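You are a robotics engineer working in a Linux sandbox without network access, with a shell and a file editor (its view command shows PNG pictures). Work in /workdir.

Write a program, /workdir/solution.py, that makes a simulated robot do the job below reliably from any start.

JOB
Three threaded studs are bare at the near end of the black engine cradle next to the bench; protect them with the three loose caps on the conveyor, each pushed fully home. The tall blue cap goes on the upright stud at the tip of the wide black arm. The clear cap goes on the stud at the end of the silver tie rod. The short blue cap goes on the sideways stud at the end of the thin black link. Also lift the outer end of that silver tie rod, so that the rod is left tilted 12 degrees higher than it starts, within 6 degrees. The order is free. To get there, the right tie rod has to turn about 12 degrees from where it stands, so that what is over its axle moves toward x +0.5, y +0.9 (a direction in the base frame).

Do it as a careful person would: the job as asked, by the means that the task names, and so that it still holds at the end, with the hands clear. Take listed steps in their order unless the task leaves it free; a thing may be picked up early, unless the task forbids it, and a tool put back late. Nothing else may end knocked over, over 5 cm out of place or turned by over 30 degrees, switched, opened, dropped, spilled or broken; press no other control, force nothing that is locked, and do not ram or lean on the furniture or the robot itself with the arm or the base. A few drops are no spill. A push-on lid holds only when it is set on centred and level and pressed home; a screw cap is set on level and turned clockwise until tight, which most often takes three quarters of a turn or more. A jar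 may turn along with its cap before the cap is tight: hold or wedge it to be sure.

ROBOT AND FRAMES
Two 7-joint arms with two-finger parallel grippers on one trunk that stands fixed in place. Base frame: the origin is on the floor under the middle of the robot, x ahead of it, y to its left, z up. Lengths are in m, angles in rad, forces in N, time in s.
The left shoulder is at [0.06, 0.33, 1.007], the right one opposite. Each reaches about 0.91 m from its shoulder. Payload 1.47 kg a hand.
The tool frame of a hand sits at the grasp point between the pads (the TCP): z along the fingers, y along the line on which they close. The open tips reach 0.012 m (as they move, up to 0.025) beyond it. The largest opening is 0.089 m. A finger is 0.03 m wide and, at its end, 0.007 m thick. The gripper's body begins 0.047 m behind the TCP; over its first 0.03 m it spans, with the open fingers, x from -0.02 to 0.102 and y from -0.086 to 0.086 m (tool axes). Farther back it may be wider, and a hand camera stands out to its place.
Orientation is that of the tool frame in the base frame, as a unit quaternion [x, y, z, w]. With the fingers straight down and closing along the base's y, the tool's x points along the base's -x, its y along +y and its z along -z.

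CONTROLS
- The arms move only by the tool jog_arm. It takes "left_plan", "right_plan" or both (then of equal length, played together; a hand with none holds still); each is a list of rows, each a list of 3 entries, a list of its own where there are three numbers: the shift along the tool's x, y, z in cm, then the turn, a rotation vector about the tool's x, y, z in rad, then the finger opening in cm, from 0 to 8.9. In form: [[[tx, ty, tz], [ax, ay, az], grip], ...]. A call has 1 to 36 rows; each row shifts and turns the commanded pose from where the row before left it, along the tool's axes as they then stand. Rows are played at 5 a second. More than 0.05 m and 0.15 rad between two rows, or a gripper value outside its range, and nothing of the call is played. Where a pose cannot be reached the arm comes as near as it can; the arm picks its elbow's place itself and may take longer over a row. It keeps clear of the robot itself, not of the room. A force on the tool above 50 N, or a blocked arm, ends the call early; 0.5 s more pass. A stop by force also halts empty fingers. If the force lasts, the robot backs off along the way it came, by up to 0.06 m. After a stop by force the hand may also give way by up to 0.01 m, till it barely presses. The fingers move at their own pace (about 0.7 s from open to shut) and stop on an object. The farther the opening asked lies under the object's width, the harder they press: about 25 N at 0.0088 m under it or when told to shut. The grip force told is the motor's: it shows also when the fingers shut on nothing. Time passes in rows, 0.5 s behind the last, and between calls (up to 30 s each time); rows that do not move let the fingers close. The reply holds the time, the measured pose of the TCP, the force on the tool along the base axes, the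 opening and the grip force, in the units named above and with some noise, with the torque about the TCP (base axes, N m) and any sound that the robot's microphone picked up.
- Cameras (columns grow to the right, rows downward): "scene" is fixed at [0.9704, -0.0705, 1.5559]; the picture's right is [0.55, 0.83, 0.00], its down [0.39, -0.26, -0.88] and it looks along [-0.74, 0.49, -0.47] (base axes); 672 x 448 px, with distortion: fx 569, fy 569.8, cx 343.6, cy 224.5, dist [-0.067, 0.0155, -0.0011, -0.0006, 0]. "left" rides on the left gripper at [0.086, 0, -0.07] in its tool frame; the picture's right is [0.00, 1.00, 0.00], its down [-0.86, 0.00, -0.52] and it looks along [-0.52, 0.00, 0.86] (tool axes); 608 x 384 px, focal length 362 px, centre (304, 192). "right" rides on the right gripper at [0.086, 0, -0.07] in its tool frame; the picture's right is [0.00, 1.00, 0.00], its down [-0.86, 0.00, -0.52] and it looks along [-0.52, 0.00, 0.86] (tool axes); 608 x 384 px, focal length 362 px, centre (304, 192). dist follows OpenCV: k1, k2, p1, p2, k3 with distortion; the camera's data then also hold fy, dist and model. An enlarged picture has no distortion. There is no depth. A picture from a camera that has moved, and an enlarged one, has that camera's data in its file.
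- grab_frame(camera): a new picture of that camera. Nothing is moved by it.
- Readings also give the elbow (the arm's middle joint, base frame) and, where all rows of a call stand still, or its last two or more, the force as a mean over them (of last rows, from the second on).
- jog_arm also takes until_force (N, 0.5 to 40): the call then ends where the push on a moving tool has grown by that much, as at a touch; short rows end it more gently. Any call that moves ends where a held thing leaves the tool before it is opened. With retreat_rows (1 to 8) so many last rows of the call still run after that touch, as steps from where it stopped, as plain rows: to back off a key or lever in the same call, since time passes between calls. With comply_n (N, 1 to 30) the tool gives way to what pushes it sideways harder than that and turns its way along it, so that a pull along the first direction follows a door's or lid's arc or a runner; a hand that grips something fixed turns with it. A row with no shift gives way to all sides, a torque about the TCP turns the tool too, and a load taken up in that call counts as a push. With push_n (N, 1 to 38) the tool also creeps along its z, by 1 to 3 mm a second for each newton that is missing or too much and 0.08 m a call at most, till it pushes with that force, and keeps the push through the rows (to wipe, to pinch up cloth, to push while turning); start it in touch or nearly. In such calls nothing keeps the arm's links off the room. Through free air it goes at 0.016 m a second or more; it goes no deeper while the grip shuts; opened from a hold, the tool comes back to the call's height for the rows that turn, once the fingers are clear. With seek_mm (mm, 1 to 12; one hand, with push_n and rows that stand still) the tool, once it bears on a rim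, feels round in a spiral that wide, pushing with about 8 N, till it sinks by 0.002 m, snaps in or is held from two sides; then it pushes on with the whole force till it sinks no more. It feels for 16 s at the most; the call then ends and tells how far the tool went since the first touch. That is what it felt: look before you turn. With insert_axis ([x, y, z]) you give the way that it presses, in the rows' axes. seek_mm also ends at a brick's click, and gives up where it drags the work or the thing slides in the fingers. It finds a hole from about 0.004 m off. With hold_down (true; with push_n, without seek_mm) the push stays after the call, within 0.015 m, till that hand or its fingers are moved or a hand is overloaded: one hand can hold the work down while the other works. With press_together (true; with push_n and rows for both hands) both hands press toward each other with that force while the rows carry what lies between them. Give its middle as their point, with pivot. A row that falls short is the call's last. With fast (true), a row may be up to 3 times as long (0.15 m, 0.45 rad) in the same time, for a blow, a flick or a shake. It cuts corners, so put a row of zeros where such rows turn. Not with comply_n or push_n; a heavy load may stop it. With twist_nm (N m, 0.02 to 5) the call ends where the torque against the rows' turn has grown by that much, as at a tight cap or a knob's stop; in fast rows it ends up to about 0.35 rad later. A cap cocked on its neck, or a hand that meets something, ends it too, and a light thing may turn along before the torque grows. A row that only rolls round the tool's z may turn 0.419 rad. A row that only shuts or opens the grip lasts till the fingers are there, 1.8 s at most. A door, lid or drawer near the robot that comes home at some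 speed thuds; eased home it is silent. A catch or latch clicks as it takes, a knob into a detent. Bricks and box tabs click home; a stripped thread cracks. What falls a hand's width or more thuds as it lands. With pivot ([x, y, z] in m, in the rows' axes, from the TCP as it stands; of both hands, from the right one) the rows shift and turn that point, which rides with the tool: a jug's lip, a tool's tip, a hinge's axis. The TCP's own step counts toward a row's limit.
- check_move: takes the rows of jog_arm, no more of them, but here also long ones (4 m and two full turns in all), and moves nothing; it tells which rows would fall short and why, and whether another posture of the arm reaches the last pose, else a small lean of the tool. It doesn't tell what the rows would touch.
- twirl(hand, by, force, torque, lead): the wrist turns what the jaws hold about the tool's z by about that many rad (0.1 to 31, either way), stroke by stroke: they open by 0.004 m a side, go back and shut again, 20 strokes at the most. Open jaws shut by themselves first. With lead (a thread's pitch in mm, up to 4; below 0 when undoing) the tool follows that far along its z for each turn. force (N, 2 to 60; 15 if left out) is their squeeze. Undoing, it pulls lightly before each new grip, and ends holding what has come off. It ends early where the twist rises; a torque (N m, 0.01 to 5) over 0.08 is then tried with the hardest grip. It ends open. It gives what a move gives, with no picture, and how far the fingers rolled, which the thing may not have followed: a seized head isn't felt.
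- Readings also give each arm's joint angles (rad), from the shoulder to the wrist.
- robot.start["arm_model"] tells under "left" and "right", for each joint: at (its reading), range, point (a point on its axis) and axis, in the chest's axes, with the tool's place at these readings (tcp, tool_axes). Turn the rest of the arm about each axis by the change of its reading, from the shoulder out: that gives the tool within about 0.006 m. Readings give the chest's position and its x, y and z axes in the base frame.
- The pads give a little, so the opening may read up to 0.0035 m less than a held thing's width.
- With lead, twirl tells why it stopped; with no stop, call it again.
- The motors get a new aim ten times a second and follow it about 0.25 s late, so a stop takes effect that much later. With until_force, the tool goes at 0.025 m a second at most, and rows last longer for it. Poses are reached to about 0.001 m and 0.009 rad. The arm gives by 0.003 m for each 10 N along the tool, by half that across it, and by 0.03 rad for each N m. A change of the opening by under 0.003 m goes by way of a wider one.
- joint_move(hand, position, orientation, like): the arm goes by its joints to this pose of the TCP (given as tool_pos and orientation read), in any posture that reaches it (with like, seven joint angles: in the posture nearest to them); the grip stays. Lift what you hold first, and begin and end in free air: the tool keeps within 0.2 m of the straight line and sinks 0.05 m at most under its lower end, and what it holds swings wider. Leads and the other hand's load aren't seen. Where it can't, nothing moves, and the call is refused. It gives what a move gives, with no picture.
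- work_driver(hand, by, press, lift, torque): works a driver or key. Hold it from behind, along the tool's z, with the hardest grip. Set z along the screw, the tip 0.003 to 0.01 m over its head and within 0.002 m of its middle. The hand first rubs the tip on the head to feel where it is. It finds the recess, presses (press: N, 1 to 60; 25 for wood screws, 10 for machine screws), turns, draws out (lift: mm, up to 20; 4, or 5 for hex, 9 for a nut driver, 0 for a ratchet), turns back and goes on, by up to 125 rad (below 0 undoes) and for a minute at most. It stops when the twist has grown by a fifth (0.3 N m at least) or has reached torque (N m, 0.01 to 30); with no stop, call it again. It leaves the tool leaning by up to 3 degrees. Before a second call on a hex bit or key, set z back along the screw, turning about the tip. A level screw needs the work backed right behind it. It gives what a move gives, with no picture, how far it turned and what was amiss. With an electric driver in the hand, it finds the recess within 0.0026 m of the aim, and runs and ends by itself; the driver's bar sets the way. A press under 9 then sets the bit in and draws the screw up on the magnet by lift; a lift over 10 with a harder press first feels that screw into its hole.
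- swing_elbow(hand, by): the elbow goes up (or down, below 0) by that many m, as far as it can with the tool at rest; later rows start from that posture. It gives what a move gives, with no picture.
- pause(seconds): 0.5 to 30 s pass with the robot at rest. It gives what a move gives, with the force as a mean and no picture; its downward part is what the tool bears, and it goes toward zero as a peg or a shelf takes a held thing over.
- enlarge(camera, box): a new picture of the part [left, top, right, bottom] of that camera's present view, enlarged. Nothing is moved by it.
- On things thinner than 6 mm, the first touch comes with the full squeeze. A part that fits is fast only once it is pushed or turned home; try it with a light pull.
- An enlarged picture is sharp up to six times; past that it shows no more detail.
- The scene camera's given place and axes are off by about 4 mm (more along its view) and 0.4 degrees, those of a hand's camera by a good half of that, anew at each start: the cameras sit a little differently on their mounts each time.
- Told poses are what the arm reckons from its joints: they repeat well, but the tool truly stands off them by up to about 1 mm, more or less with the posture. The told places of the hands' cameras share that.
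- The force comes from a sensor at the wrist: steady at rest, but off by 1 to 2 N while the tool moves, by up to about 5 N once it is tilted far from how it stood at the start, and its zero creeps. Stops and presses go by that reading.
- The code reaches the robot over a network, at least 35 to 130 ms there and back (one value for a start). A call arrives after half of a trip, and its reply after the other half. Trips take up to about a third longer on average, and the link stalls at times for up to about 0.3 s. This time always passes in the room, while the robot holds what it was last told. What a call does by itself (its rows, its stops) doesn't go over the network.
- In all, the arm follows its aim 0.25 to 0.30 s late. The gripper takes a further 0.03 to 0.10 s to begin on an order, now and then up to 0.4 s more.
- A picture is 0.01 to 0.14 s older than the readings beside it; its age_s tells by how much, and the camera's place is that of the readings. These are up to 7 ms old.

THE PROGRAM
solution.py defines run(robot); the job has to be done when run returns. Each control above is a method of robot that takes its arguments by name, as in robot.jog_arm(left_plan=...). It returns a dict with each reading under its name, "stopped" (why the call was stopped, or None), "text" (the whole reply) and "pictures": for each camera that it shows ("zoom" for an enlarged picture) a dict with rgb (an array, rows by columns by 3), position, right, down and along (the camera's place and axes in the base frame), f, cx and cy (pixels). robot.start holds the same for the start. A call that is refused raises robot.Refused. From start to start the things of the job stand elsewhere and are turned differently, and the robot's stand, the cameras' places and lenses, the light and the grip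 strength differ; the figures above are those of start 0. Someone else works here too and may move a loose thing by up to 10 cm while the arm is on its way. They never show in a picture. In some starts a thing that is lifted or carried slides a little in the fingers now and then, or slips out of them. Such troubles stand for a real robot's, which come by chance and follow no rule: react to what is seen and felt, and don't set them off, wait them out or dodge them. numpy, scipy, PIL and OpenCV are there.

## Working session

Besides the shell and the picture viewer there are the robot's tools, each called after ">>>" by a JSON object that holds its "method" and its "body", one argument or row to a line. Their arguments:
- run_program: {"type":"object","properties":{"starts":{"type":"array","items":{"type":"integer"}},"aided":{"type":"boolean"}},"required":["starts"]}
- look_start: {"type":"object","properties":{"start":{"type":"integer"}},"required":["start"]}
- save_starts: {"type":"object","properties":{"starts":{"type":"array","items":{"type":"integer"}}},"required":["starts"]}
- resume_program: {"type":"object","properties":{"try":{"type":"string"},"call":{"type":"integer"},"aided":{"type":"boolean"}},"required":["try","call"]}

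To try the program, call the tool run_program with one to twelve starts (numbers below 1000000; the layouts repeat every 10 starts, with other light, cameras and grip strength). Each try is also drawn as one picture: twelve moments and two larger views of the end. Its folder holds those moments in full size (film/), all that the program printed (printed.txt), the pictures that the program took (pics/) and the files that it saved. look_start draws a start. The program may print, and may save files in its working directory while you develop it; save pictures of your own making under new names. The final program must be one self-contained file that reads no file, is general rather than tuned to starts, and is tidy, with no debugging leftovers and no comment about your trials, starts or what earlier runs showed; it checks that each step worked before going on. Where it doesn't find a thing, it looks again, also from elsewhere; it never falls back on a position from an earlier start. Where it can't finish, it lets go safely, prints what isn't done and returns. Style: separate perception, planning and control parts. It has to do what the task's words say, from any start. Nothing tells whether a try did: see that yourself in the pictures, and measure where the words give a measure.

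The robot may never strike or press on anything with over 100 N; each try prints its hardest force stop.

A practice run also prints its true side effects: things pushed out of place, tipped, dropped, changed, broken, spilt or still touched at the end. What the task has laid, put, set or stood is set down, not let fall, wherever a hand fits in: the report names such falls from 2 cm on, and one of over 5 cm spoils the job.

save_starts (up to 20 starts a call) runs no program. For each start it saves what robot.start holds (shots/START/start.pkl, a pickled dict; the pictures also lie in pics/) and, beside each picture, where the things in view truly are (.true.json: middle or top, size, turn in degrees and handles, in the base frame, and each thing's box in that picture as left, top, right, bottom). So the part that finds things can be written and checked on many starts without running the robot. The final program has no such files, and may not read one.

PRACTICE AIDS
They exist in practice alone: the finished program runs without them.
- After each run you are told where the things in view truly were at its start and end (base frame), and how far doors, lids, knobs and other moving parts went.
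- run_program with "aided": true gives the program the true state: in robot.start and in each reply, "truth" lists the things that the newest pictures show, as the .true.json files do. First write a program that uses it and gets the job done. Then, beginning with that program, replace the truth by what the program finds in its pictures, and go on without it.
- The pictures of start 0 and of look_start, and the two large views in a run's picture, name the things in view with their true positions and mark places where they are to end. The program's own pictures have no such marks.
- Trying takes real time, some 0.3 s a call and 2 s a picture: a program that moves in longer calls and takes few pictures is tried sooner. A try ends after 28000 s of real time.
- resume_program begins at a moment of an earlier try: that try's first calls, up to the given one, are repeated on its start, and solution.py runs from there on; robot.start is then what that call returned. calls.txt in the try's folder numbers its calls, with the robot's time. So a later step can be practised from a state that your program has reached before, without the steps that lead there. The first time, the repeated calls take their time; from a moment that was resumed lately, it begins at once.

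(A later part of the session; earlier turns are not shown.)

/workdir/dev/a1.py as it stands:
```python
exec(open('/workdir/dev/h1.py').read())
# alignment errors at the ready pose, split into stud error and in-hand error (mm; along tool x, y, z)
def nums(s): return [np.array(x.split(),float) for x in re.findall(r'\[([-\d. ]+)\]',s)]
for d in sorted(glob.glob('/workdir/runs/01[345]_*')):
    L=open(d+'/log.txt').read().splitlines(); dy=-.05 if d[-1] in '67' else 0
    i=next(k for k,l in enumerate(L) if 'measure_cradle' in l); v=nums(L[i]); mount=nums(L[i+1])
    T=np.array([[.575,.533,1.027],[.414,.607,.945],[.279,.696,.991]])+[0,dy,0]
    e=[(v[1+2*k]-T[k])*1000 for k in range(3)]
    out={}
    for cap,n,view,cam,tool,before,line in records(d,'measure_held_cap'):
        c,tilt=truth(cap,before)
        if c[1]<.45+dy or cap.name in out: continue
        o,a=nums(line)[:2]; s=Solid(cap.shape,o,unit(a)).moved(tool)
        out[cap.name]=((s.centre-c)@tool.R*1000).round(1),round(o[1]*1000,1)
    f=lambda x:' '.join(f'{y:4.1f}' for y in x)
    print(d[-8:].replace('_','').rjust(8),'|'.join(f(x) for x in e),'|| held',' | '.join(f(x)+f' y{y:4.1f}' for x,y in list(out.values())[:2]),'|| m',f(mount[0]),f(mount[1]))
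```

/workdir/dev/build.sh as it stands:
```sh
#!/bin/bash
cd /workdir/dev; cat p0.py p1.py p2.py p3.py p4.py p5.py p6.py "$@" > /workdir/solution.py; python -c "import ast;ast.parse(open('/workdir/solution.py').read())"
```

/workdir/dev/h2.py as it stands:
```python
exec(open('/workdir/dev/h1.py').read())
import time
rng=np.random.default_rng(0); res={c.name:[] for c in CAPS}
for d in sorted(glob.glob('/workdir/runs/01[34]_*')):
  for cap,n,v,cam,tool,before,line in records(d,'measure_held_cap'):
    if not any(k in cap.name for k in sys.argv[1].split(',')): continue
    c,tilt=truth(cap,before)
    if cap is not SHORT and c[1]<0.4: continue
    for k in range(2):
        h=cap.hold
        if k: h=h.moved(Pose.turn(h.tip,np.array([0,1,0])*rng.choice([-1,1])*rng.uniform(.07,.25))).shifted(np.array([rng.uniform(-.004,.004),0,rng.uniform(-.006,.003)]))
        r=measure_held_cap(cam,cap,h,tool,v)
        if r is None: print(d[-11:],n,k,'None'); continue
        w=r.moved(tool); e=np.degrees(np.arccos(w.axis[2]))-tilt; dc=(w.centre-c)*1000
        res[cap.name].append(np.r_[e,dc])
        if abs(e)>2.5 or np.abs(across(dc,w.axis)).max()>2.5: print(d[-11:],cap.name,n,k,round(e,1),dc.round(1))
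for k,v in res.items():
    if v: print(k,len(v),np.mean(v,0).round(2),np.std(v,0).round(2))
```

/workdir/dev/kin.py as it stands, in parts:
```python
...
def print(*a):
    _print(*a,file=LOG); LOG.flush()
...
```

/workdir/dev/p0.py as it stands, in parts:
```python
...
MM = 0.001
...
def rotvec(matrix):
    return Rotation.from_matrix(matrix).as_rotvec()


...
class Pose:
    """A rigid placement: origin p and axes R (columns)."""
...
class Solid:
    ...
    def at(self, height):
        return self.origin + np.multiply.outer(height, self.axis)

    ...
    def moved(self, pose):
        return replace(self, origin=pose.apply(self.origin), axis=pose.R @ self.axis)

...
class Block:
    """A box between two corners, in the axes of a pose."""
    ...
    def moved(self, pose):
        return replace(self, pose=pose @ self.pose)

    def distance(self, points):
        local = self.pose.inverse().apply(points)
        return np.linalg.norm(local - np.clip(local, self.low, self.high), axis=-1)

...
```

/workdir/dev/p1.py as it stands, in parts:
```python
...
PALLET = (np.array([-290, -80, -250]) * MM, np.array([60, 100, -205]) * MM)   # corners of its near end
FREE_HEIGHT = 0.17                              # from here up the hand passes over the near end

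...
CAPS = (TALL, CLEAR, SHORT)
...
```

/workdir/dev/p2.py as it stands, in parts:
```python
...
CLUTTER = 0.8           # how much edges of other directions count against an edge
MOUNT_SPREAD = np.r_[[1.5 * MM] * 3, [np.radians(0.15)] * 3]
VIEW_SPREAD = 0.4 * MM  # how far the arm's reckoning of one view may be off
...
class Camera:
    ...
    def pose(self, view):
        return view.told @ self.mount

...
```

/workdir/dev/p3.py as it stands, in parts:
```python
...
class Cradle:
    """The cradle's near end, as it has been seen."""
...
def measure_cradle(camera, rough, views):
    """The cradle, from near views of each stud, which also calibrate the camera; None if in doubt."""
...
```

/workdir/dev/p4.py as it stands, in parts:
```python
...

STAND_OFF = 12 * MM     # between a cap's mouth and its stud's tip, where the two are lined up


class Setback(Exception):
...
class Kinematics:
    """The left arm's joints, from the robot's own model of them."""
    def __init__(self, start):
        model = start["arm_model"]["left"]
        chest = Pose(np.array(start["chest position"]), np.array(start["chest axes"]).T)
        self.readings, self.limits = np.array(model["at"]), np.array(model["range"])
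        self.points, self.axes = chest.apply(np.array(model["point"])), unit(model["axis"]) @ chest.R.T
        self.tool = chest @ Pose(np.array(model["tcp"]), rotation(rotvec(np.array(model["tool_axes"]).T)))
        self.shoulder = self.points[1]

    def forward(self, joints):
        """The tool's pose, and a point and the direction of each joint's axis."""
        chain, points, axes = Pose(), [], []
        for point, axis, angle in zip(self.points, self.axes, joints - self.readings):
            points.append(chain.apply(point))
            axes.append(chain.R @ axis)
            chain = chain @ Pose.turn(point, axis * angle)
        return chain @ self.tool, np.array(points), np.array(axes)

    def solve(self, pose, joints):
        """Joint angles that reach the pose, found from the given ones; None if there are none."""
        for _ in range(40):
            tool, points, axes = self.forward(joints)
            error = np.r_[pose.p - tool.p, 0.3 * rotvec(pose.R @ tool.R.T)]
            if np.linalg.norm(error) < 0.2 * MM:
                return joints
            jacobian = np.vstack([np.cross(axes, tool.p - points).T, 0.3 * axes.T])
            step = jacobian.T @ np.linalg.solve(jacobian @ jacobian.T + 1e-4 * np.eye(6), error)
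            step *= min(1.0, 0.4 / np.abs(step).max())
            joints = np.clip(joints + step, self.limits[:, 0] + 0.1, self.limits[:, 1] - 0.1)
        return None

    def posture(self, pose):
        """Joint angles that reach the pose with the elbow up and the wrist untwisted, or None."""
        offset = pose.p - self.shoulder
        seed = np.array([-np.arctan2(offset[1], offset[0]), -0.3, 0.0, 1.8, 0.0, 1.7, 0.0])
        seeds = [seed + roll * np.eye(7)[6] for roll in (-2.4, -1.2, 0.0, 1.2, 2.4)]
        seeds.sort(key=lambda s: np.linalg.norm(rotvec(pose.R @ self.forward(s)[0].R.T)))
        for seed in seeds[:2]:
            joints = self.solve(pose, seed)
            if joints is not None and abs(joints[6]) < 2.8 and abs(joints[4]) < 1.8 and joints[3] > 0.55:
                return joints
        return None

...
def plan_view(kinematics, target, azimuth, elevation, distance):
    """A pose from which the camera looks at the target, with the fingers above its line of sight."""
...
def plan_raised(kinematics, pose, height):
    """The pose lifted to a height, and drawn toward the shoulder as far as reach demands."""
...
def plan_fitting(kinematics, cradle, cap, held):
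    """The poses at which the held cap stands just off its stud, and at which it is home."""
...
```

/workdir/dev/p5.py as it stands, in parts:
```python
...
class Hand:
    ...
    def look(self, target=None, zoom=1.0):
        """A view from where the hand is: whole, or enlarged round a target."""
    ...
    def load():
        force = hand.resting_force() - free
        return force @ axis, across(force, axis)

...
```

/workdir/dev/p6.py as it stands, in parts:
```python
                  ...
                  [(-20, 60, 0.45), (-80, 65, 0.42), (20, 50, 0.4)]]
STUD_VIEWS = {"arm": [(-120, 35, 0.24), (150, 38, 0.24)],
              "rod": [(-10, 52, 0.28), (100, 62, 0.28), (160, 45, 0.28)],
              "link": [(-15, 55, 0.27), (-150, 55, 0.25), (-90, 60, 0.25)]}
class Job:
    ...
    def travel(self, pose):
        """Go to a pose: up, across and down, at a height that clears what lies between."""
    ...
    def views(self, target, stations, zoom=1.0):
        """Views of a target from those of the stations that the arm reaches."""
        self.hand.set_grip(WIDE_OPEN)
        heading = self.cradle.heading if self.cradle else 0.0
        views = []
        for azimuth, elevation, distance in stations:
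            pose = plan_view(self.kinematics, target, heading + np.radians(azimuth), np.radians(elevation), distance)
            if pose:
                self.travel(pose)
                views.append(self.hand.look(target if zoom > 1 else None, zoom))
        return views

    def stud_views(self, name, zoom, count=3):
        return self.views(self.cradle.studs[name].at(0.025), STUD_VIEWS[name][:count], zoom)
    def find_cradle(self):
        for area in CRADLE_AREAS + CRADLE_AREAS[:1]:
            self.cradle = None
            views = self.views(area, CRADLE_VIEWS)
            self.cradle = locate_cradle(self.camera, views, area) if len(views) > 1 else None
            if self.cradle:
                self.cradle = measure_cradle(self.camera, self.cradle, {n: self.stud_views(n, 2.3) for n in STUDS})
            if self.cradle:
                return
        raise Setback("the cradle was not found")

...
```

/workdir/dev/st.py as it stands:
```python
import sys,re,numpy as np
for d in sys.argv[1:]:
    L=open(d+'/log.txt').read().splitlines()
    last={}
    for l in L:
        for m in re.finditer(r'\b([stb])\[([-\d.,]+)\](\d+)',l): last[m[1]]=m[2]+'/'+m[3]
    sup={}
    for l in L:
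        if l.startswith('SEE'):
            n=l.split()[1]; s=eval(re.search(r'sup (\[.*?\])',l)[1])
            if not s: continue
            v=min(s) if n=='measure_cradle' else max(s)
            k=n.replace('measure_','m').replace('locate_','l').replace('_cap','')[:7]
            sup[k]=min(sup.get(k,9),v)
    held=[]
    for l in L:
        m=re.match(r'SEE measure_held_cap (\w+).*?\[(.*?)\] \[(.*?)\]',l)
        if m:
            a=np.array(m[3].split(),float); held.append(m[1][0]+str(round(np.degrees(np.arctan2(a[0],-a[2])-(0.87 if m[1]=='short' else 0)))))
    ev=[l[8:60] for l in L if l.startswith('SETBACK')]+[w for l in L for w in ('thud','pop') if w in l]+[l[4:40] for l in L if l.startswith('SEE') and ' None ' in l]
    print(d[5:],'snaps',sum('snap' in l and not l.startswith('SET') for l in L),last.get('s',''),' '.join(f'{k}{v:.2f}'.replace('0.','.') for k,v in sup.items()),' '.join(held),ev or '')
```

View /tmp/m.png

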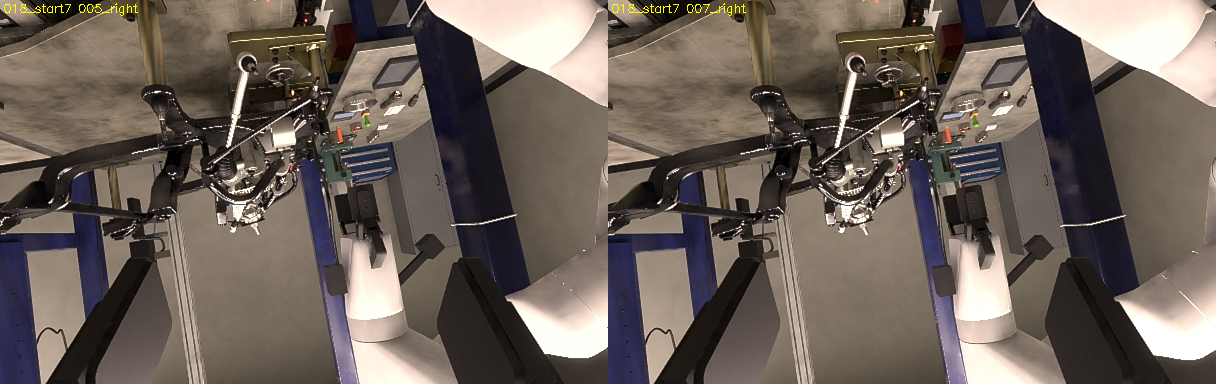

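```bash
cd /workdir; cat > /tmp/tri.py <<'EOF'
import json,numpy as np,cv2
def ray(j,u,v):
    d=np.array(j['along'])+np.array(j['right'])*(u-j['cx'])/j['f']+np.array(j['down'])*(v-j['cy'])/j['f']; return np.array(j['position']),d
for f,rows in (('runs/018_start7/pics/005_right',(100,200)),('runs/018_start7/pics/000_scene',(100,200))):
    j=json.load(open(f+'.json')); im=cv2.imread(f+'.png').astype(int)
    for v in rows:
        m=(im[v,:,0]>im[v,:,2]+8)&(im[v].max(1)<110)
        xs=np.where(m)[0]; runs=np.split(xs,np.where(np.diff(xs)>4)[0]+1); r=max(runs,key=len)
        out=[]
        for u in (r[0],r[-1]):
            p,d=ray(j,u,v); out.append((u,np.degrees(np.arctan2(d[1],d[0])).round(2)))
        print(f[-9:],v,p.round(3),out)
EOF
python /tmp/tri.py; cat runs/016_start7/calls.txt | tail -8 | cut -c1-250; tail -8 runs/016_start7/log.txt | cut -c1-260
```

```text
005_right 100 [ 0.421 -0.135  1.282] [(np.int64(430), np.float64(116.98)), (np.int64(481), np.float64(123.58))]
005_right 200 [ 0.421 -0.135  1.282] [(np.int64(71), np.float64(62.52)), (np.int64(92), np.float64(64.94))]
000_scene 100 [0.93 0.38 1.76] [(np.int64(435), np.float64(172.41)), (np.int64(485), np.float64(166.48))]
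000_scene 200 [0.93 0.38 1.76] [(np.int64(418), np.float64(172.59)), (np.int64(461), np.float64(166.43))]
41 74.3 s jog_arm
42 74.4 s enlarge
43 75.4 s jog_arm
44 81.9 s joint_move
45 82.8 s jog_arm
46 82.9 s enlarge
47 84.0 s jog_arm
48 86.1 s joint_move
  42 t74.3 enlarge 
  43 t75.4 jog_a2 [0.2345 0.5982 1.1929] F [ 0.2  0.1 -0.3] w 0.0887    -0.1
  44 t81.9 joint0 [0.2807 0.5841 1.193 ] F [ 0.1 -0.2  0.1] w 0.0887 [-0.8 -0.4 -0.1  1.7 -0.   1.8 -2.4]   -0.1
  45 t82.8 jog_a2 [0.2808 0.5842 1.1282] F [ 0.  -0.4  0.4] w 0.0887    -0.1 s[0.327,0.37,0.799]0
  46 t82.8 enlarge 
  47 t84.0 jog_a2 [0.2808 0.5835 1.193 ] F [0.2 0.  0. ] w 0.0887    -0.1
  48 t86.1 joint0 [0.2797 0.6182 1.1985] F [ 0.  -0.2  0. ] w 0.0887 [-0.9 -0.  -0.2  1.4  0.2  2.1 -2.6]  stopped (left hand): the arm was blocked (forearm on somethi -0.1
SETBACK find_cradle the hand did not get to where it was sent
```

```bash
cd /workdir; cat > dev/a4.py <<'EOF'
exec(open('/workdir/dev/h1.py').read())
st=pickle.load(open('/workdir/shots/7/start.pkl','rb')); K=Kinematics(st)
def gap(j,dy):
    t,P,A=K.forward(j); b=Block(np.array([0,.55+dy,0]),np.array([.05,.645+dy,3]))
    return b.distance(np.linspace(P[3],P[5],20)).min(),P
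print(K.forward(np.array(st['left_joint angles']))[1], st['left_elbow'])
print(gap(np.array([-0.9,0,-0.2,1.4,0.2,2.1,-2.6]),-.05))
for d in sys.argv[1:]:
    dy=-.05 if d[-1] in '67' else 0; job=''
    for l in open(d+'/log.txt'):
        if l.startswith('JOB'): job=l.strip()
        m=re.search(r'joint0 (\[.*?\]).*w \S+ \[(.*?)\]',l)
        if m:
            j=np.array(m[2].split(),float); g=gap(j,dy)[0]
            if g<0.13: print(d[-8:],job,m[1],j,round(g,3))
EOF
python dev/a4.py runs/013_start7 runs/015_start106
```

```text
[[ 0.0599  0.3303  1.0069]
 [ 0.0599  0.3303  1.0069]
 [-0.0431  0.1911  1.2433]
 [-0.0033  0.2102  1.2718]
 [ 0.241   0.3104  1.5033]
 [ 0.241   0.3104  1.5033]
 [ 0.3088  0.3443  1.4062]] [-0.003, 0.2099, 1.2719]
(np.float64(0.08616313993332672), array([[0.0599, 0.3303, 1.0069],
       [0.0599, 0.3303, 1.0069],
       [0.0599, 0.3303, 1.2999],
       [0.0836, 0.3771, 1.2999],
       [0.2309, 0.666 , 1.4345],
       [0.2309, 0.666 , 1.4345],
       [0.2692, 0.6877, 1.3195]]))
3_start7 JOB find_cradle [0.3166 0.5699 1.1972] [-0.7 -0.4 -0.1  1.8  0.2  1.7  2. ] 0.112
3_start7 JOB find_cradle [0.2322 0.5913 1.1976] [-1.  -0.5  0.   1.9  0.   1.7  2.6] 0.1
3_start7 JOB find_cradle [0.2775 0.5778 1.1974] [-0.8 -0.4 -0.1  1.7 -0.   1.8 -2.4] 0.099
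3_start7 JOB find_caps tall blue cap [0.3262 0.1675 1.0072] [ 0.5 -0.6  0.1  2.4  0.   1.3  0.5] 0.126
3_start7 JOB look_at_stud short blue cap [0.234  0.5937 1.198 ] [-1.  -0.5  0.   1.8  0.   1.7  2.6] 0.1
start106 JOB find_cradle [0.3162 0.5722 1.1939] [-0.7 -0.4 -0.1  1.8  0.2  1.6  2. ] 0.112
start106 JOB find_cradle [0.2315 0.5938 1.1946] [-1.  -0.5  0.   1.9  0.   1.7  2.6] 0.1
start106 JOB find_cradle [0.2772 0.5804 1.1941] [-0.8 -0.4 -0.1  1.8 -0.   1.8 -2.4] 0.1
start106 JOB find_caps tall blue cap [0.3264 0.1692 1.005 ] [ 0.5 -0.6  0.1  2.4  0.   1.3  0.5] 0.126
start106 JOB look_at_stud short blue cap [0.2313 0.5939 1.195 ] [-1.  -0.5  0.   1.9  0.   1.7  2.6] 0.1
```

```bash
cd /workdir; python - <<'EOF'
import re
def sub(f,a,b):
    s=open(f).read(); assert s.count(a)==1,(f,a,s.count(a)); open(f,'w').write(s.replace(a,b))
sub('dev/p2.py','[[1.5 * MM] * 3, [np.radians(0.15)] * 3]','[[2.5 * MM] * 3, [np.radians(0.15)] * 3]')
sub('dev/p1.py','''FREE_HEIGHT = 0.17 ''','''PILLAR = Block(np.array([-0.575, 0.015, -1.1]), np.array([-0.525, 0.115, 1.5]))
FREE_HEIGHT = 0.17 ''')
sub('dev/p4.py','''where the two are lined up
''','''where the two are lined up
FOREARM_ROOM = 0.12     # between the forearm's middle line and an obstacle
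''')
sub('dev/p4.py','''        self.shoulder = self.points[1]
''','''        self.shoulder = self.points[1]
        self.obstacles = []
''')
sub('dev/p4.py','''            tool, points, axes = self.forward(joints)
            error = np.r_[pose.p - tool.p, 0.3 * rotvec(pose.R @ tool.R.T)]
            if np.linalg.norm(error) < 0.2 * MM:
                return joints
            jacobian = np.vstack([np.cross(axes, tool.p - points).T, 0.3 * axes.T])
''','''            tool, _, jacobian = self.forward(joints)
            error = np.r_[pose.p - tool.p, 0.3 * rotvec(pose.R @ tool.R.T)]
            if np.linalg.norm(error) < 0.2 * MM:
                return joints
''')
sub('dev/p4.py','''        """The tool's pose, and a point and the direction of each joint's axis."""''','''        """The tool's pose, a point on each joint's axis, and the Jacobian (turns scaled by 0.3 m)."""''')
sub('dev/p4.py','''        return chain @ self.tool, np.array(points), np.array(axes)
''','''        tool, points, axes = chain @ self.tool, np.array(points), np.array(axes)
        return tool, points, np.vstack([np.cross(axes, tool.p - points).T, 0.3 * axes.T])
''')
sub('dev/p4.py','''    def posture(self, pose):
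''','''    def room(self, joints):
        """How near the forearm comes to an obstacle."""
        forearm = np.linspace(*self.forward(joints)[1][[3, 5]], 20)
        return min((block.distance(forearm).min() for block in self.obstacles), default=np.inf)

    def lean_clear(self, pose, joints):
        """The joints with the elbow swung aside till the forearm has room; None if it gets none."""
        for _ in range(12):
            if joints is None or self.room(joints) > FOREARM_ROOM:
                return joints
            swing = 0.15 * np.linalg.svd(self.forward(joints)[2])[2][-1]
            joints = self.solve(pose, max(joints + swing, joints - swing, key=self.room))
        return None

    def posture(self, pose):
''')
sub('dev/p4.py','''            joints = self.solve(pose, seed)
''','''            joints = self.lean_clear(pose, self.solve(pose, seed))
''')
sub('dev/p6.py','''STUD_VIEWS = {"arm": [(-120, 35, 0.24), (150, 38, 0.24)],''','''STUD_VIEWS = {"arm": [(-120, 35, 0.24), (150, 38, 0.24), (-160, 75, 0.25), (-100, 85, 0.25)],''')
sub('dev/p6.py','''            if pose:
                self.travel(pose)
                views.append(self.hand.look(target if zoom > 1 else None, zoom))
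        return views

    def stud_views(self, name, zoom, count=3):''','''            if pose is None:
                continue
            try:
                self.travel(pose)
                views.append(self.hand.look(target if zoom > 1 else None, zoom))
            except Setback as setback:
                print(f"a view is left out: {setback}")
        return views

    def stud_views(self, name, zoom, count=None):''')
sub('dev/p6.py','''            if self.cradle:
                self.cradle = measure_cradle(''','''            if self.cradle:
                self.kinematics.obstacles = [PILLAR.moved(self.cradle.pose)]
                self.cradle = measure_cradle(''')
EOF
cat > dev/a5.py <<'EOF'
exec(open('/workdir/dev/h1.py').read())
st=pickle.load(open('/workdir/shots/7/start.pkl','rb')); K=Kinematics(st)
for dx,dy in [(0,0),(0,-.05),(0,-.1),(.05,-.05),(-.05,0),(0,.05),(.05,.05)]:
    C=Cradle(Pose(np.array([.575+dx,.533+dy,1.027]))); K.obstacles=[PILLAR.moved(C.pose)]; print('--',dx,dy)
    for n in STUD_VIEWS:
        o=[]
        for a,e,r in STUD_VIEWS[n]:
            p=plan_view(K,C.studs[n].at(.025),np.radians(a),np.radians(e),r)
            if p is None: o.append('None'); continue
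            try: up=plan_raised(K,p,1.197)
            except Setback: o.append('noraise'); continue
            j=K.posture(up); o.append(f'{K.room(j):.3f}'+(str(j.round(1)) if K.room(j)<.135 else ''))
        print(n,*o)
    for cap in CAPS:
        try: r,h=plan_fitting(K,C,cap,cap.hold); print(cap.name[:5],round(K.room(K.posture(h)),3),end=' ')
        except Setback as e: print(cap.name,e)
    print()
EOF
python dev/a5.py
```

```text
-- 0 0
arm 0.223 0.178 0.271 0.197
rod 0.199 0.172 0.122[-0.9 -0.3 -0.1  1.7  0.2  1.7  1.8]
link 0.156 0.122[-1.5 -0.4  0.3  1.7  0.1  1.7  2.5] 0.133[-0.9 -0.2 -0.   1.6  0.   1.8 -2.5]
tall  0.217 clear 0.259 short 0.176 
-- 0 -0.05
arm 0.176 0.143 0.246 0.167
rod 0.164 0.142 0.123[-1.2 -0.4  0.2  1.8  0.3  1.7  1.8]
link 0.132[-0.8 -0.2  0.   1.5 -0.   1.8 -1. ] 0.122[-1.5 -0.5  0.3  1.8  0.2  1.8  2.5] 0.122[-1.  -0.4  0.1  1.7  0.   1.8 -2.5]
tall  0.182 clear 0.206 short 0.174 
-- 0 -0.1
arm 0.129[-0.1 -0.1  0.2  1.6 -0.4  1.5 -2. ] 0.121[-0.8 -0.2  0.3  1.6  0.4  1.5  2.1] 0.231 0.133[-0.3  0.2 -0.2  1.2  0.5  1.8 -1.7]
rod 0.132[-0.3  0.1 -0.   1.2 -0.1  1.9 -0.5] 0.124[-0.9 -0.2  0.3  1.6  0.   1.7  1.2] 0.124[-1.3 -0.6  0.3  1.9  0.4  1.7  1.8]
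link 0.123[-1.1 -0.3  0.3  1.6  0.   1.8 -1. ] 0.123[-1.5 -0.7  0.3  1.9  0.3  1.8  2.5] 0.127[-1.2 -0.5  0.3  1.8  0.2  1.8 -2.5]
tall  0.149 clear 0.169 short 0.164 
-- 0.05 -0.05
arm 0.169 0.128[-0.4  0.1 -0.1  1.4  0.3  1.5  2.1] 0.193 0.158
rod 0.166 0.121[-0.6  0.   0.   1.3 -0.1  1.8  1.2] 0.121[-1.6 -0.4  0.5  1.7  0.4  1.7  1.8]
link 0.124[-1.9 -0.1  1.2  1.4  0.   1.8 -1. ] 0.125[-1.9 -0.5  0.6  1.8  0.4  1.8  2.4] 0.123[-1.5 -0.3  0.5  1.6  0.2  1.8 -2.5]
tall blue cap the arm does not reach the stud
clear 0.187 short 0.163 
-- -0.05 0
arm 0.237 0.197 0.261 0.218
rod 0.217 0.196 0.137
link 0.181 0.127[-1.2 -0.4 -0.   1.8  0.   1.7  2.4] 0.155
tall  0.231 clear 0.274 short 0.235 
-- 0 0.05
arm 0.267 0.207 0.301 0.215
rod 0.233 0.196 0.134[-0.9 -0.1 -0.2  1.6  0.2  1.7  1.8]
link 0.175 0.122[-1.4 -0.2  0.2  1.6  0.1  1.7  2.5] 0.147
tall blue cap the arm does not reach the stud
clear 0.269 short 0.175 
-- 0.05 0.05
arm 0.253 0.188 0.256 0.196
rod 0.212 0.175 0.121[-1.4 -0.   0.4  1.5  0.3  1.7  1.8]
link 0.153 0.120[-2.1 -0.2  0.9  1.5  0.2  1.7  2.5] 0.129[-0.9 -0.  -0.   1.4  0.   1.8 -2.5]
tall blue cap the arm does not reach the stud
clear 0.249 short 0.165 
```

```bash
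cd /workdir; time python dev/h2.py tall,clear,short | tail -12; dev/build.sh dbg.py
```

```text
/014_start4 short blue cap 138 1 9.4 [-0.1 -3.  -4.2]
tall blue cap 34 [-0.07 -0.24 -0.25 -0.4 ] [0.44 0.84 0.85 1.95]
clear cap 30 [ 0.25  0.1  -0.12 -0.16] [0.46 0.69 1.05 1.17]
short blue cap 74 [ 0.54  0.09 -0.12  0.1 ] [1.32 0.68 2.23 1.1 ]
real	1m31.770s
user	1m30.575s
sys	0m1.792s
```

>>> {"method": "run_program", "body": {
  "starts": [103,104,106,110,111,112,113,114,115,117],
  "aided": true
}}

```text
start 103: the program ran to its end; ended at 288 s after 183 calls; force stops 0; side effects: none; picture: runs/019_start103/film.png
truly, at the start (base frame, m): right ball joint stud middle [0.575, 0.533, 1.043], turned to -0.0 degrees (shut -180.0, open 180.0); right tie rod stud middle [0.411, 0.598, 0.954], turned to 0.0 degrees (shut -180.0, open 180.0); right link stud middle [0.278, 0.683, 0.989], turned to 0.0 degrees (shut -180.0, open 180.0); right tie rod middle [0.443, 0.674, 0.98], turned to -0.1 degrees (shut 0.0, open 20.0)
truly, at the end (base frame, m): right tie rod stud middle [0.402, 0.58, 1.0], turned to -0.0 degrees (shut -180.0, open 180.0); right link stud middle [0.278, 0.683, 0.989], turned to -0.0 degrees (shut -180.0, open 180.0); right tie rod middle [0.435, 0.659, 1.009], turned to 11.5 degrees (shut 0.0, open 20.0); tie rod cap middle [0.398, 0.567, 1.019], turned -22.0 degrees; ball joint cap middle [0.575, 0.533, 1.066], turned -90.0 degrees
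truly, parts that move: right ball joint stud turns from -180 (shut) to 180 (open) degrees: -0 at the start, -0 to -0 on the way, -0 at the end; right tie rod stud turns from -180 (shut) to 180 (open) degrees: 0 at the start, 0 to 0 on the way, -0 at the end; right link stud turns from -180 (shut) to 180 (open) degrees: 0 at the start, 0 to 0 on the way, -0 at the end; right tie rod turns from 0 (shut) to 20 (open) degrees: -0.1 at the start, -0.2 to 12.8 on the way, 11.5 at the end; right stabiliser link turns from 0 (shut) to 70 (open) degrees: -0 at the start, -0 to -0 on the way, -0 at the end; right control arm turns from 0 (shut) to 14 (open) degrees: -0.1 at the start, -0.1 to -0.1 on the way, -0.1 at the end
done: three caps are home, and the tie rod is 11.8 degrees higher

start 104: the program ran to its end; ended at 275 s after 176 calls; force stops 0; side effects: none; picture: runs/019_start104/film.png
truly, at the start (base frame, m): right ball joint stud middle [0.575, 0.533, 1.043], turned to -0.0 degrees (shut -180.0, open 180.0); right tie rod stud middle [0.411, 0.598, 0.954], turned to 0.0 degrees (shut -180.0, open 180.0); right link stud middle [0.278, 0.683, 0.989], turned to 0.0 degrees (shut -180.0, open 180.0); right tie rod middle [0.443, 0.674, 0.98], turned to -0.1 degrees (shut 0.0, open 20.0)
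truly, at the end (base frame, m): right tie rod stud middle [0.401, 0.58, 1.001], turned to -0.0 degrees (shut -180.0, open 180.0); right link stud middle [0.278, 0.683, 0.989], turned to -0.0 degrees (shut -180.0, open 180.0); right tie rod middle [0.435, 0.659, 1.01], turned to 11.8 degrees (shut 0.0, open 20.0); tie rod cap middle [0.397, 0.567, 1.021], turned -22.0 degrees; ball joint cap middle [0.575, 0.533, 1.066], turned -90.0 degrees
truly, parts that move: right ball joint stud turns from -180 (shut) to 180 (open) degrees: -0 at the start, -0 to -0 on the way, 0 at the end; right tie rod stud turns from -180 (shut) to 180 (open) degrees: 0 at the start, 0 to 0 on the way, -0 at the end; right link stud turns from -180 (shut) to 180 (open) degrees: 0 at the start, 0 to 0 on the way, -0 at the end; right tie rod turns from 0 (shut) to 20 (open) degrees: -0.1 at the start, -0.2 to 12.8 on the way, 11.8 at the end; right stabiliser link turns from 0 (shut) to 70 (open) degrees: -0 at the start, -0 to -0 on the way, 0 at the end; right control arm turns from 0 (shut) to 14 (open) degrees: -0.1 at the start, -0.1 to -0.1 on the way, -0.1 at the end
done: three caps are home, and the tie rod is 12.3 degrees higher

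start 106: the program ran to its end; ended at 278 s after 177 calls; force stops 0; side effects: none; picture: runs/019_start106/film.png
truly, at the start (base frame, m): right ball joint stud middle [0.575, 0.483, 1.043], turned to -0.0 degrees (shut -180.0, open 180.0); right tie rod stud middle [0.411, 0.548, 0.954], turned to 0.0 degrees (shut -180.0, open 180.0); right link stud middle [0.278, 0.633, 0.989], turned to 0.0 degrees (shut -180.0, open 180.0); right tie rod middle [0.443, 0.624, 0.98], turned to -0.1 degrees (shut 0.0, open 20.0); sheet clip lever middle [-0.003, 0.624, 1.341], turned to -0.0 degrees (shut 0.0, open 20.0); right stabiliser link middle [0.398, 0.654, 1.046], turned to -0.0 degrees (shut 0.0, open 70.0)
truly, at the end (base frame, m): right tie rod stud middle [0.401, 0.53, 1.003], turned to 0.0 degrees (shut -180.0, open 180.0); right link stud middle [0.278, 0.633, 0.989], turned to 0.0 degrees (shut -180.0, open 180.0); right tie rod middle [0.435, 0.608, 1.011], turned to 12.3 degrees (shut 0.0, open 20.0); tie rod cap middle [0.398, 0.516, 1.023], turned -44.0 degrees; ball joint cap middle [0.575, 0.483, 1.066], turned -90.0 degrees
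truly, parts that move: right ball joint stud turns from -180 (shut) to 180 (open) degrees: -0 at the start, -0 to -0 on the way, -0 at the end; right tie rod stud turns from -180 (shut) to 180 (open) degrees: 0 at the start, 0 to 0 on the way, 0 at the end; right link stud turns from -180 (shut) to 180 (open) degrees: 0 at the start, 0 to 0 on the way, 0 at the end; right tie rod turns from 0 (shut) to 20 (open) degrees: -0.1 at the start, -0.2 to 13 on the way, 12.3 at the end; sheet clip lever turns from 0 (shut) to 20 (open) degrees: -0 at the start, -0 to -0 on the way, -0 at the end; right stabiliser link turns from 0 (shut) to 70 (open) degrees: -0 at the start, -0 to -0 on the way, -0 at the end; right control arm turns from 0 (shut) to 14 (open) degrees: -0.1 at the start, -0.1 to -0.1 on the way, -0.1 at the end
done: three caps are home, and the tie rod is 12.6 degrees higher

start 110: the program ran to its end; ended at 270 s after 171 calls; force stops 0; side effects: none; picture: runs/019_start110/film.png
truly, at the start (base frame, m): right ball joint stud middle [0.575, 0.533, 1.043], turned to -0.0 degrees (shut -180.0, open 180.0); right tie rod stud middle [0.411, 0.598, 0.954], turned to 0.0 degrees (shut -180.0, open 180.0); right link stud middle [0.278, 0.683, 0.989], turned to 0.0 degrees (shut -180.0, open 180.0); right tie rod middle [0.443, 0.674, 0.98], turned to -0.1 degrees (shut 0.0, open 20.0)
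truly, at the end (base frame, m): right tie rod stud middle [0.401, 0.58, 1.002], turned to -0.0 degrees (shut -180.0, open 180.0); right link stud middle [0.278, 0.683, 0.989], turned to 0.0 degrees (shut -180.0, open 180.0); right tie rod middle [0.435, 0.658, 1.01], turned to 12.0 degrees (shut 0.0, open 20.0); tie rod cap middle [0.398, 0.567, 1.022], turned -16.0 degrees; ball joint cap middle [0.575, 0.533, 1.066], turned -90.0 degrees
truly, parts that move: right ball joint stud turns from -180 (shut) to 180 (open) degrees: -0 at the start, -0 to -0 on the way, -0 at the end; right tie rod stud turns from -180 (shut) to 180 (open) degrees: 0 at the start, 0 to 0 on the way, -0 at the end; right link stud turns from -180 (shut) to 180 (open) degrees: 0 at the start, 0 to 0 on the way, 0 at the end; right tie rod turns from 0 (shut) to 20 (open) degrees: -0.1 at the start, -0.2 to 12.7 on the way, 12 at the end; right stabiliser link turns from 0 (shut) to 70 (open) degrees: -0 at the start, -0 to -0 on the way, 0 at the end; right control arm turns from 0 (shut) to 14 (open) degrees: -0.1 at the start, -0.1 to -0.1 on the way, -0.1 at the end
done: three caps are home, and the tie rod is 12.4 degrees higher

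start 111: the program ran to its end; ended at 270 s after 171 calls; force stops 0; side effects: none; picture: runs/019_start111/film.png
truly, at the start (base frame, m): right ball joint stud middle [0.575, 0.533, 1.043], turned to -0.0 degrees (shut -180.0, open 180.0); right tie rod stud middle [0.411, 0.598, 0.954], turned to 0.0 degrees (shut -180.0, open 180.0); right link stud middle [0.278, 0.683, 0.989], turned to 0.0 degrees (shut -180.0, open 180.0); right tie rod middle [0.443, 0.674, 0.98], turned to -0.1 degrees (shut 0.0, open 20.0); right stabiliser link middle [0.398, 0.704, 1.046], turned to -0.0 degrees (shut 0.0, open 70.0)
truly, at the end (base frame, m): right tie rod stud middle [0.401, 0.58, 1.003], turned to -0.0 degrees (shut -180.0, open 180.0); right link stud middle [0.278, 0.683, 0.989], turned to -0.0 degrees (shut -180.0, open 180.0); right tie rod middle [0.434, 0.658, 1.011], turned to 12.3 degrees (shut 0.0, open 20.0); tie rod cap middle [0.397, 0.567, 1.023], turned -32.0 degrees; ball joint cap middle [0.575, 0.533, 1.066], turned -111.0 degrees
truly, parts that move: right ball joint stud turns from -180 (shut) to 180 (open) degrees: -0 at the start, -0 to -0 on the way, 0 at the end; right tie rod stud turns from -180 (shut) to 180 (open) degrees: 0 at the start, 0 to 0 on the way, -0 at the end; right link stud turns from -180 (shut) to 180 (open) degrees: 0 at the start, 0 to 0 on the way, -0 at the end; right tie rod turns from 0 (shut) to 20 (open) degrees: -0.1 at the start, -0.2 to 12.9 on the way, 12.3 at the end; right stabiliser link turns from 0 (shut) to 70 (open) degrees: -0 at the start, -0 to -0 on the way, -0 at the end; right control arm turns from 0 (shut) to 14 (open) degrees: -0.1 at the start, -0.1 to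 -0.1 on the way, -0.1 at the end
done: three caps are home, and the tie rod is 12.7 degrees higher

start 112: the program ran to its end; ended at 272 s after 169 calls; force stops 0; side effects: none; picture: runs/019_start112/film.png
truly, at the start (base frame, m): right ball joint stud middle [0.575, 0.533, 1.043], turned to -0.0 degrees (shut -180.0, open 180.0); right tie rod stud middle [0.411, 0.598, 0.954], turned to 0.0 degrees (shut -180.0, open 180.0); right link stud middle [0.278, 0.683, 0.989], turned to 0.0 degrees (shut -180.0, open 180.0); right tie rod middle [0.443, 0.674, 0.98], turned to -0.1 degrees (shut 0.0, open 20.0); right stabiliser link middle [0.398, 0.704, 1.046], turned to -0.0 degrees (shut 0.0, open 70.0); sheet clip lever middle [-0.003, 0.674, 1.341], turned to -0.0 degrees (shut 0.0, open 20.0)
truly, at the end (base frame, m): right tie rod stud middle [0.4, 0.58, 1.003], turned to -0.0 degrees (shut -180.0, open 180.0); right link stud middle [0.278, 0.683, 0.989], turned to 0.0 degrees (shut -180.0, open 180.0); right tie rod middle [0.434, 0.658, 1.011], turned to 12.2 degrees (shut 0.0, open 20.0); tie rod cap middle [0.397, 0.567, 1.023], turned -22.0 degrees; ball joint cap middle [0.575, 0.533, 1.066], turned -99.0 degrees
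truly, parts that move: right ball joint stud turns from -180 (shut) to 180 (open) degrees: -0 at the start, -0 to -0 on the way, -0 at the end; right tie rod stud turns from -180 (shut) to 180 (open) degrees: 0 at the start, 0 to 0 on the way, -0 at the end; right link stud turns from -180 (shut) to 180 (open) degrees: 0 at the start, 0 to 0 on the way, 0 at the end; right tie rod turns from 0 (shut) to 20 (open) degrees: -0.1 at the start, -0.2 to 13 on the way, 12.2 at the end; right stabiliser link turns from 0 (shut) to 70 (open) degrees: -0 at the start, -0 to -0 on the way, -0 at the end; sheet clip lever turns from 0 (shut) to 20 (open) degrees: -0 at the start, -0 to -0 on the way, -0 at the end; right control arm turns from 0 (shut) to 14 (open) degrees: -0.1 at the start, -0.1 to -0.1 on the way, -0.1 at the end
done: three caps are home, and the tie rod is 12.6 degrees higher

start 113: the program ran to its end; ended at 268 s after 172 calls; force stops 0; side effects: none; picture: runs/019_start113/film.png
truly, at the start (base frame, m): right ball joint stud middle [0.575, 0.533, 1.043], turned to -0.0 degrees (shut -180.0, open 180.0); right tie rod stud middle [0.411, 0.598, 0.954], turned to 0.0 degrees (shut -180.0, open 180.0); right link stud middle [0.278, 0.683, 0.989], turned to 0.0 degrees (shut -180.0, open 180.0); right tie rod middle [0.443, 0.674, 0.98], turned to -0.1 degrees (shut 0.0, open 20.0)
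truly, at the end (base frame, m): right tie rod stud middle [0.401, 0.58, 1.003], turned to -0.0 degrees (shut -180.0, open 180.0); right link stud middle [0.278, 0.683, 0.989], turned to -0.0 degrees (shut -180.0, open 180.0); right tie rod middle [0.435, 0.658, 1.011], turned to 12.2 degrees (shut 0.0, open 20.0); tie rod cap middle [0.398, 0.566, 1.023], turned -22.0 degrees; ball joint cap middle [0.575, 0.533, 1.066], turned -90.0 degrees
truly, parts that move: right ball joint stud turns from -180 (shut) to 180 (open) degrees: -0 at the start, -0 to -0 on the way, 0 at the end; right tie rod stud turns from -180 (shut) to 180 (open) degrees: 0 at the start, 0 to 0 on the way, -0 at the end; right link stud turns from -180 (shut) to 180 (open) degrees: 0 at the start, 0 to 0 on the way, -0 at the end; right tie rod turns from 0 (shut) to 20 (open) degrees: -0.1 at the start, -0.2 to 12.9 on the way, 12.2 at the end; right stabiliser link turns from 0 (shut) to 70 (open) degrees: -0 at the start, -0 to -0 on the way, -0 at the end; right control arm turns from 0 (shut) to 14 (open) degrees: -0.1 at the start, -0.1 to -0.1 on the way, -0.1 at the end
done: three caps are home, and the tie rod is 12.5 degrees higher

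start 114: the program ran to its end; ended at 279 s after 189 calls; force stops 0; side effects: none; picture: runs/019_start114/film.png
truly, at the start (base frame, m): right ball joint stud middle [0.575, 0.533, 1.043], turned to -0.0 degrees (shut -180.0, open 180.0); right tie rod stud middle [0.411, 0.598, 0.954], turned to 0.0 degrees (shut -180.0, open 180.0); right link stud middle [0.278, 0.683, 0.989], turned to 0.0 degrees (shut -180.0, open 180.0); right tie rod middle [0.443, 0.674, 0.98], turned to -0.1 degrees (shut 0.0, open 20.0); right stabiliser link middle [0.398, 0.704, 1.046], turned to -0.0 degrees (shut 0.0, open 70.0)
truly, at the end (base frame, m): right tie rod stud middle [0.401, 0.581, 1.0], turned to -0.0 degrees (shut -180.0, open 180.0); right link stud middle [0.278, 0.683, 0.989], turned to -0.0 degrees (shut -180.0, open 180.0); right tie rod middle [0.435, 0.659, 1.009], turned to 11.5 degrees (shut 0.0, open 20.0); tie rod cap middle [0.398, 0.568, 1.019], turned -22.0 degrees; ball joint cap middle [0.575, 0.533, 1.066], turned -100.0 degrees
truly, parts that move: right ball joint stud turns from -180 (shut) to 180 (open) degrees: -0 at the start, -0 to -0 on the way, -0 at the end; right tie rod stud turns from -180 (shut) to 180 (open) degrees: 0 at the start, 0 to 0 on the way, -0 at the end; right link stud turns from -180 (shut) to 180 (open) degrees: 0 at the start, 0 to 0 on the way, -0 at the end; right tie rod turns from 0 (shut) to 20 (open) degrees: -0.1 at the start, -0.2 to 12.7 on the way, 11.5 at the end; right stabiliser link turns from 0 (shut) to 70 (open) degrees: -0 at the start, -0 to -0 on the way, -0 at the end; right control arm turns from 0 (shut) to 14 (open) degrees: -0.1 at the start, -0.1 to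 -0.1 on the way, -0.1 at the end
done: three caps are home, and the tie rod is 11.7 degrees higher

start 115: the program ran to its end; ended at 261 s after 169 calls; force stops 0; side effects: none; picture: runs/019_start115/film.png
truly, at the start (base frame, m): right ball joint stud middle [0.575, 0.533, 1.043], turned to -0.0 degrees (shut -180.0, open 180.0); right tie rod stud middle [0.411, 0.598, 0.954], turned to 0.0 degrees (shut -180.0, open 180.0); right link stud middle [0.278, 0.683, 0.989], turned to 0.0 degrees (shut -180.0, open 180.0); right tie rod middle [0.443, 0.674, 0.98], turned to -0.1 degrees (shut 0.0, open 20.0); sheet clip lever middle [-0.003, 0.674, 1.341], turned to -0.0 degrees (shut 0.0, open 20.0); right stabiliser link middle [0.398, 0.704, 1.046], turned to -0.0 degrees (shut 0.0, open 70.0); right control arm middle [0.564, 0.725, 1.018], turned to -0.1 degrees (shut 0.0, open 14.0)
truly, at the end (base frame, m): right tie rod stud middle [0.401, 0.58, 1.003], turned to -0.0 degrees (shut -180.0, open 180.0); right link stud middle [0.278, 0.683, 0.989], turned to 0.0 degrees (shut -180.0, open 180.0); right tie rod middle [0.435, 0.658, 1.011], turned to 12.2 degrees (shut 0.0, open 20.0); tie rod cap middle [0.398, 0.566, 1.022], turned -23.0 degrees; ball joint cap middle [0.575, 0.533, 1.066], turned -90.0 degrees
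truly, parts that move: right ball joint stud turns from -180 (shut) to 180 (open) degrees: -0 at the start, -0 to -0 on the way, 0 at the end; right tie rod stud turns from -180 (shut) to 180 (open) degrees: 0 at the start, 0 to 0 on the way, -0 at the end; right link stud turns from -180 (shut) to 180 (open) degrees: 0 at the start, 0 to 0 on the way, 0 at the end; right tie rod turns from 0 (shut) to 20 (open) degrees: -0.1 at the start, -0.2 to 12.9 on the way, 12.2 at the end; sheet clip lever turns from 0 (shut) to 20 (open) degrees: -0 at the start, -0 to -0 on the way, -0 at the end; right stabiliser link turns from 0 (shut) to 70 (open) degrees: -0 at the start, -0 to -0 on the way, -0 at the end; right control arm turns from 0 (shut) to 14 (open) degrees: -0.1 at the start, -0.1 to -0.1 on the way, -0.1 at the end
done: three caps are home, and the tie rod is 12.4 degrees higher

start 117: the program ran to its end; ended at 277 s after 171 calls; force stops 0; side effects: none; picture: runs/019_start117/film.png
truly, at the start (base frame, m): right ball joint stud middle [0.575, 0.483, 1.043], turned to -0.0 degrees (shut -180.0, open 180.0); right tie rod stud middle [0.411, 0.548, 0.954], turned to 0.0 degrees (shut -180.0, open 180.0); right link stud middle [0.278, 0.633, 0.989], turned to 0.0 degrees (shut -180.0, open 180.0); right tie rod middle [0.443, 0.624, 0.98], turned to -0.1 degrees (shut 0.0, open 20.0); right stabiliser link middle [0.398, 0.654, 1.046], turned to -0.0 degrees (shut 0.0, open 70.0); right control arm middle [0.564, 0.675, 1.018], turned to -0.1 degrees (shut 0.0, open 14.0)
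truly, at the end (base frame, m): right tie rod stud middle [0.401, 0.53, 1.001], turned to -0.0 degrees (shut -180.0, open 180.0); right link stud middle [0.278, 0.633, 0.989], turned to 0.0 degrees (shut -180.0, open 180.0); right tie rod middle [0.435, 0.609, 1.01], turned to 11.8 degrees (shut 0.0, open 20.0); tie rod cap middle [0.398, 0.517, 1.021], turned -23.0 degrees; ball joint cap middle [0.575, 0.483, 1.066], turned -90.0 degrees
truly, parts that move: right ball joint stud turns from -180 (shut) to 180 (open) degrees: -0 at the start, -0 to -0 on the way, -0 at the end; right tie rod stud turns from -180 (shut) to 180 (open) degrees: 0 at the start, 0 to 0 on the way, -0 at the end; right link stud turns from -180 (shut) to 180 (open) degrees: 0 at the start, 0 to 0 on the way, 0 at the end; right tie rod turns from 0 (shut) to 20 (open) degrees: -0.1 at the start, -0.2 to 12.7 on the way, 11.8 at the end; right stabiliser link turns from 0 (shut) to 70 (open) degrees: -0 at the start, -0 to -0 on the way, -0 at the end; right control arm turns from 0 (shut) to 14 (open) degrees: -0.1 at the start, -0.1 to -0.1 on the way, -0.1 at the end
done: three caps are home, and the tie rod is 12.1 degrees higher
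```

```bash
cd /workdir; python dev/st.py runs/019_*; sed -i 's#runs/01\[345\]_\*#runs/019_*#' dev/a1.py; python dev/a1.py
```

```text
019_start103 snaps 3 0.277,0.672,0.987/99 lcradle.64 mcradle.75 lstandi.71 confirm.89 mheld.75 mrod.73 lcap_on.71 t-1 t0 c0 c0 s0 s0 s1 
019_start104 snaps 3 0.277,0.672,0.987/99 lcradle.67 mcradle.76 lstandi.73 confirm.89 mheld.79 mrod.74 lcap_on.72 t0 t-1 c0 c0 s1 s-1 s-1 
019_start106 snaps 3 0.278,0.622,0.987/99 lcradle.55 mcradle.77 lstandi.66 confirm.89 mheld.75 mrod.74 lcap_on.71 t0 t0 c0 c1 c1 s0 s-1 s-1 
019_start110 snaps 3 0.278,0.672,0.987/99 lcradle.68 mcradle.80 lstandi.76 confirm.88 mheld.79 mrod.79 lcap_on.78 t-1 t-1 c0 c0 s0 s-1 
019_start111 snaps 3 0.278,0.672,0.987/99 lcradle.66 mcradle.77 lstandi.67 confirm.89 mheld.79 mrod.75 lcap_on.73 t0 t0 t0 c0 c0 s0 s-1 
019_start112 snaps 3 0.278,0.672,0.987/99 lcradle.61 mcradle.75 lstandi.67 confirm.86 mheld.85 mrod.68 lcap_on.68 t-1 t0 c0 c-1 s0 s-8 
019_start113 snaps 3 0.277,0.672,0.987/99 lcradle.67 mcradle.79 lstandi.73 confirm.87 mheld.77 mrod.76 lcap_on.74 t-1 t-1 c0 c0 s0 s-7 s-6 
019_start114 snaps 3 0.278,0.672,0.987/99 lcradle.64 mcradle.76 lstandi.73 confirm.89 mheld.66 mrod.77 lcap_on.75 t0 t0 t0 c0 c0 c0 s0 s1 s1 
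019_start115 snaps 3 0.277,0.672,0.987/99 lcradle.66 mcradle.77 lstandi.73 confirm.89 mheld.82 mrod.77 lcap_on.77 t0 t0 c0 c0 s0 s1 
019_start117 snaps 3 0.278,0.622,0.987/99 lcradle.59 mcradle.76 lstandi.68 confirm.91 mheld.83 mrod.74 lcap_on.72 t0 t0 c0 c0 s0 s1 
start103  0.9  0.0  0.3| 0.9  0.4  0.6| 1.3  0.2  0.1 || held  0.9 -0.1  2.4 y 0.2 | -0.3  0.3  0.8 y 1.0 || m  0.9  0.1 -0.7 -0.1  0.0 -0.0
start104 -0.7  0.5  0.3|-0.3  0.9  0.5|-0.3  0.7  0.2 || held -1.6 -0.9  1.0 y-0.9 | -1.0 -0.7  1.1 y-1.4 || m -0.6 -2.2  5.0 -0.0 -0.1 -0.0
start106  0.3 -0.7 -1.4| 0.1 -0.3 -0.4| 0.9 -0.7 -0.7 || held  0.8  0.5  2.6 y 0.8 | -1.2  0.3  1.4 y 0.8 || m  0.1 -0.7 -0.4 -0.0  0.1  0.0
start110 -0.2 -0.7  0.4|-0.2  0.2  0.5| 0.7 -0.3  0.6 || held -0.9  0.0  1.9 y 0.6 | -0.4  0.2  0.8 y 0.1 || m -0.5 -0.4  0.9  0.1 -0.0 -0.0
start111  0.0  0.2 -0.6|-0.2  0.8 -0.3| 0.2  0.3 -0.9 || held -0.4 -0.5  0.3 y-0.3 |  0.2 -0.1  1.2 y-0.6 || m  1.1  0.0  2.8 -0.0  0.0  0.0
start112 -0.1  1.2  0.0|-0.4  1.9 -0.5|-0.1  1.5 -0.7 || held -1.1 -1.0  1.7 y-0.7 |  0.3 -0.1  2.1 y-0.9 || m -1.8  0.3 -2.9 -0.1  0.0  0.1
start113  0.9  0.1  0.6| 1.0  0.7  0.6| 1.5  0.7  0.4 || held  0.7  0.7  0.4 y-0.3 | -0.2  0.9  1.2 y 0.5 || m  0.6 -0.1  3.0 -0.0 -0.0 -0.0
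start114 -1.0 -0.8 -1.0|-1.4  0.3  0.1|-0.6 -0.2 -0.3 || held -2.2  0.6  1.3 y-0.1 | -0.2 -1.1  0.8 y-1.0 || m  1.5 -2.3  2.1  0.0  0.1  0.0
start115  1.2 -0.2 -0.1| 0.3  1.2  0.3| 1.2  0.4  0.0 || held -0.2 -0.3  1.8 y-0.9 |  0.8  0.1  1.2 y 0.0 || m  0.9 -2.3  3.6  0.0  0.1  0.0
start117  0.9  0.4  0.9| 0.8  1.0  0.9| 0.9  0.8  0.7 || held  0.1 -0.8  0.1 y 0.2 |  1.1  0.5 -0.6 y 0.6 || m  0.6  0.5  4.4 -0.1  0.0  0.0
```

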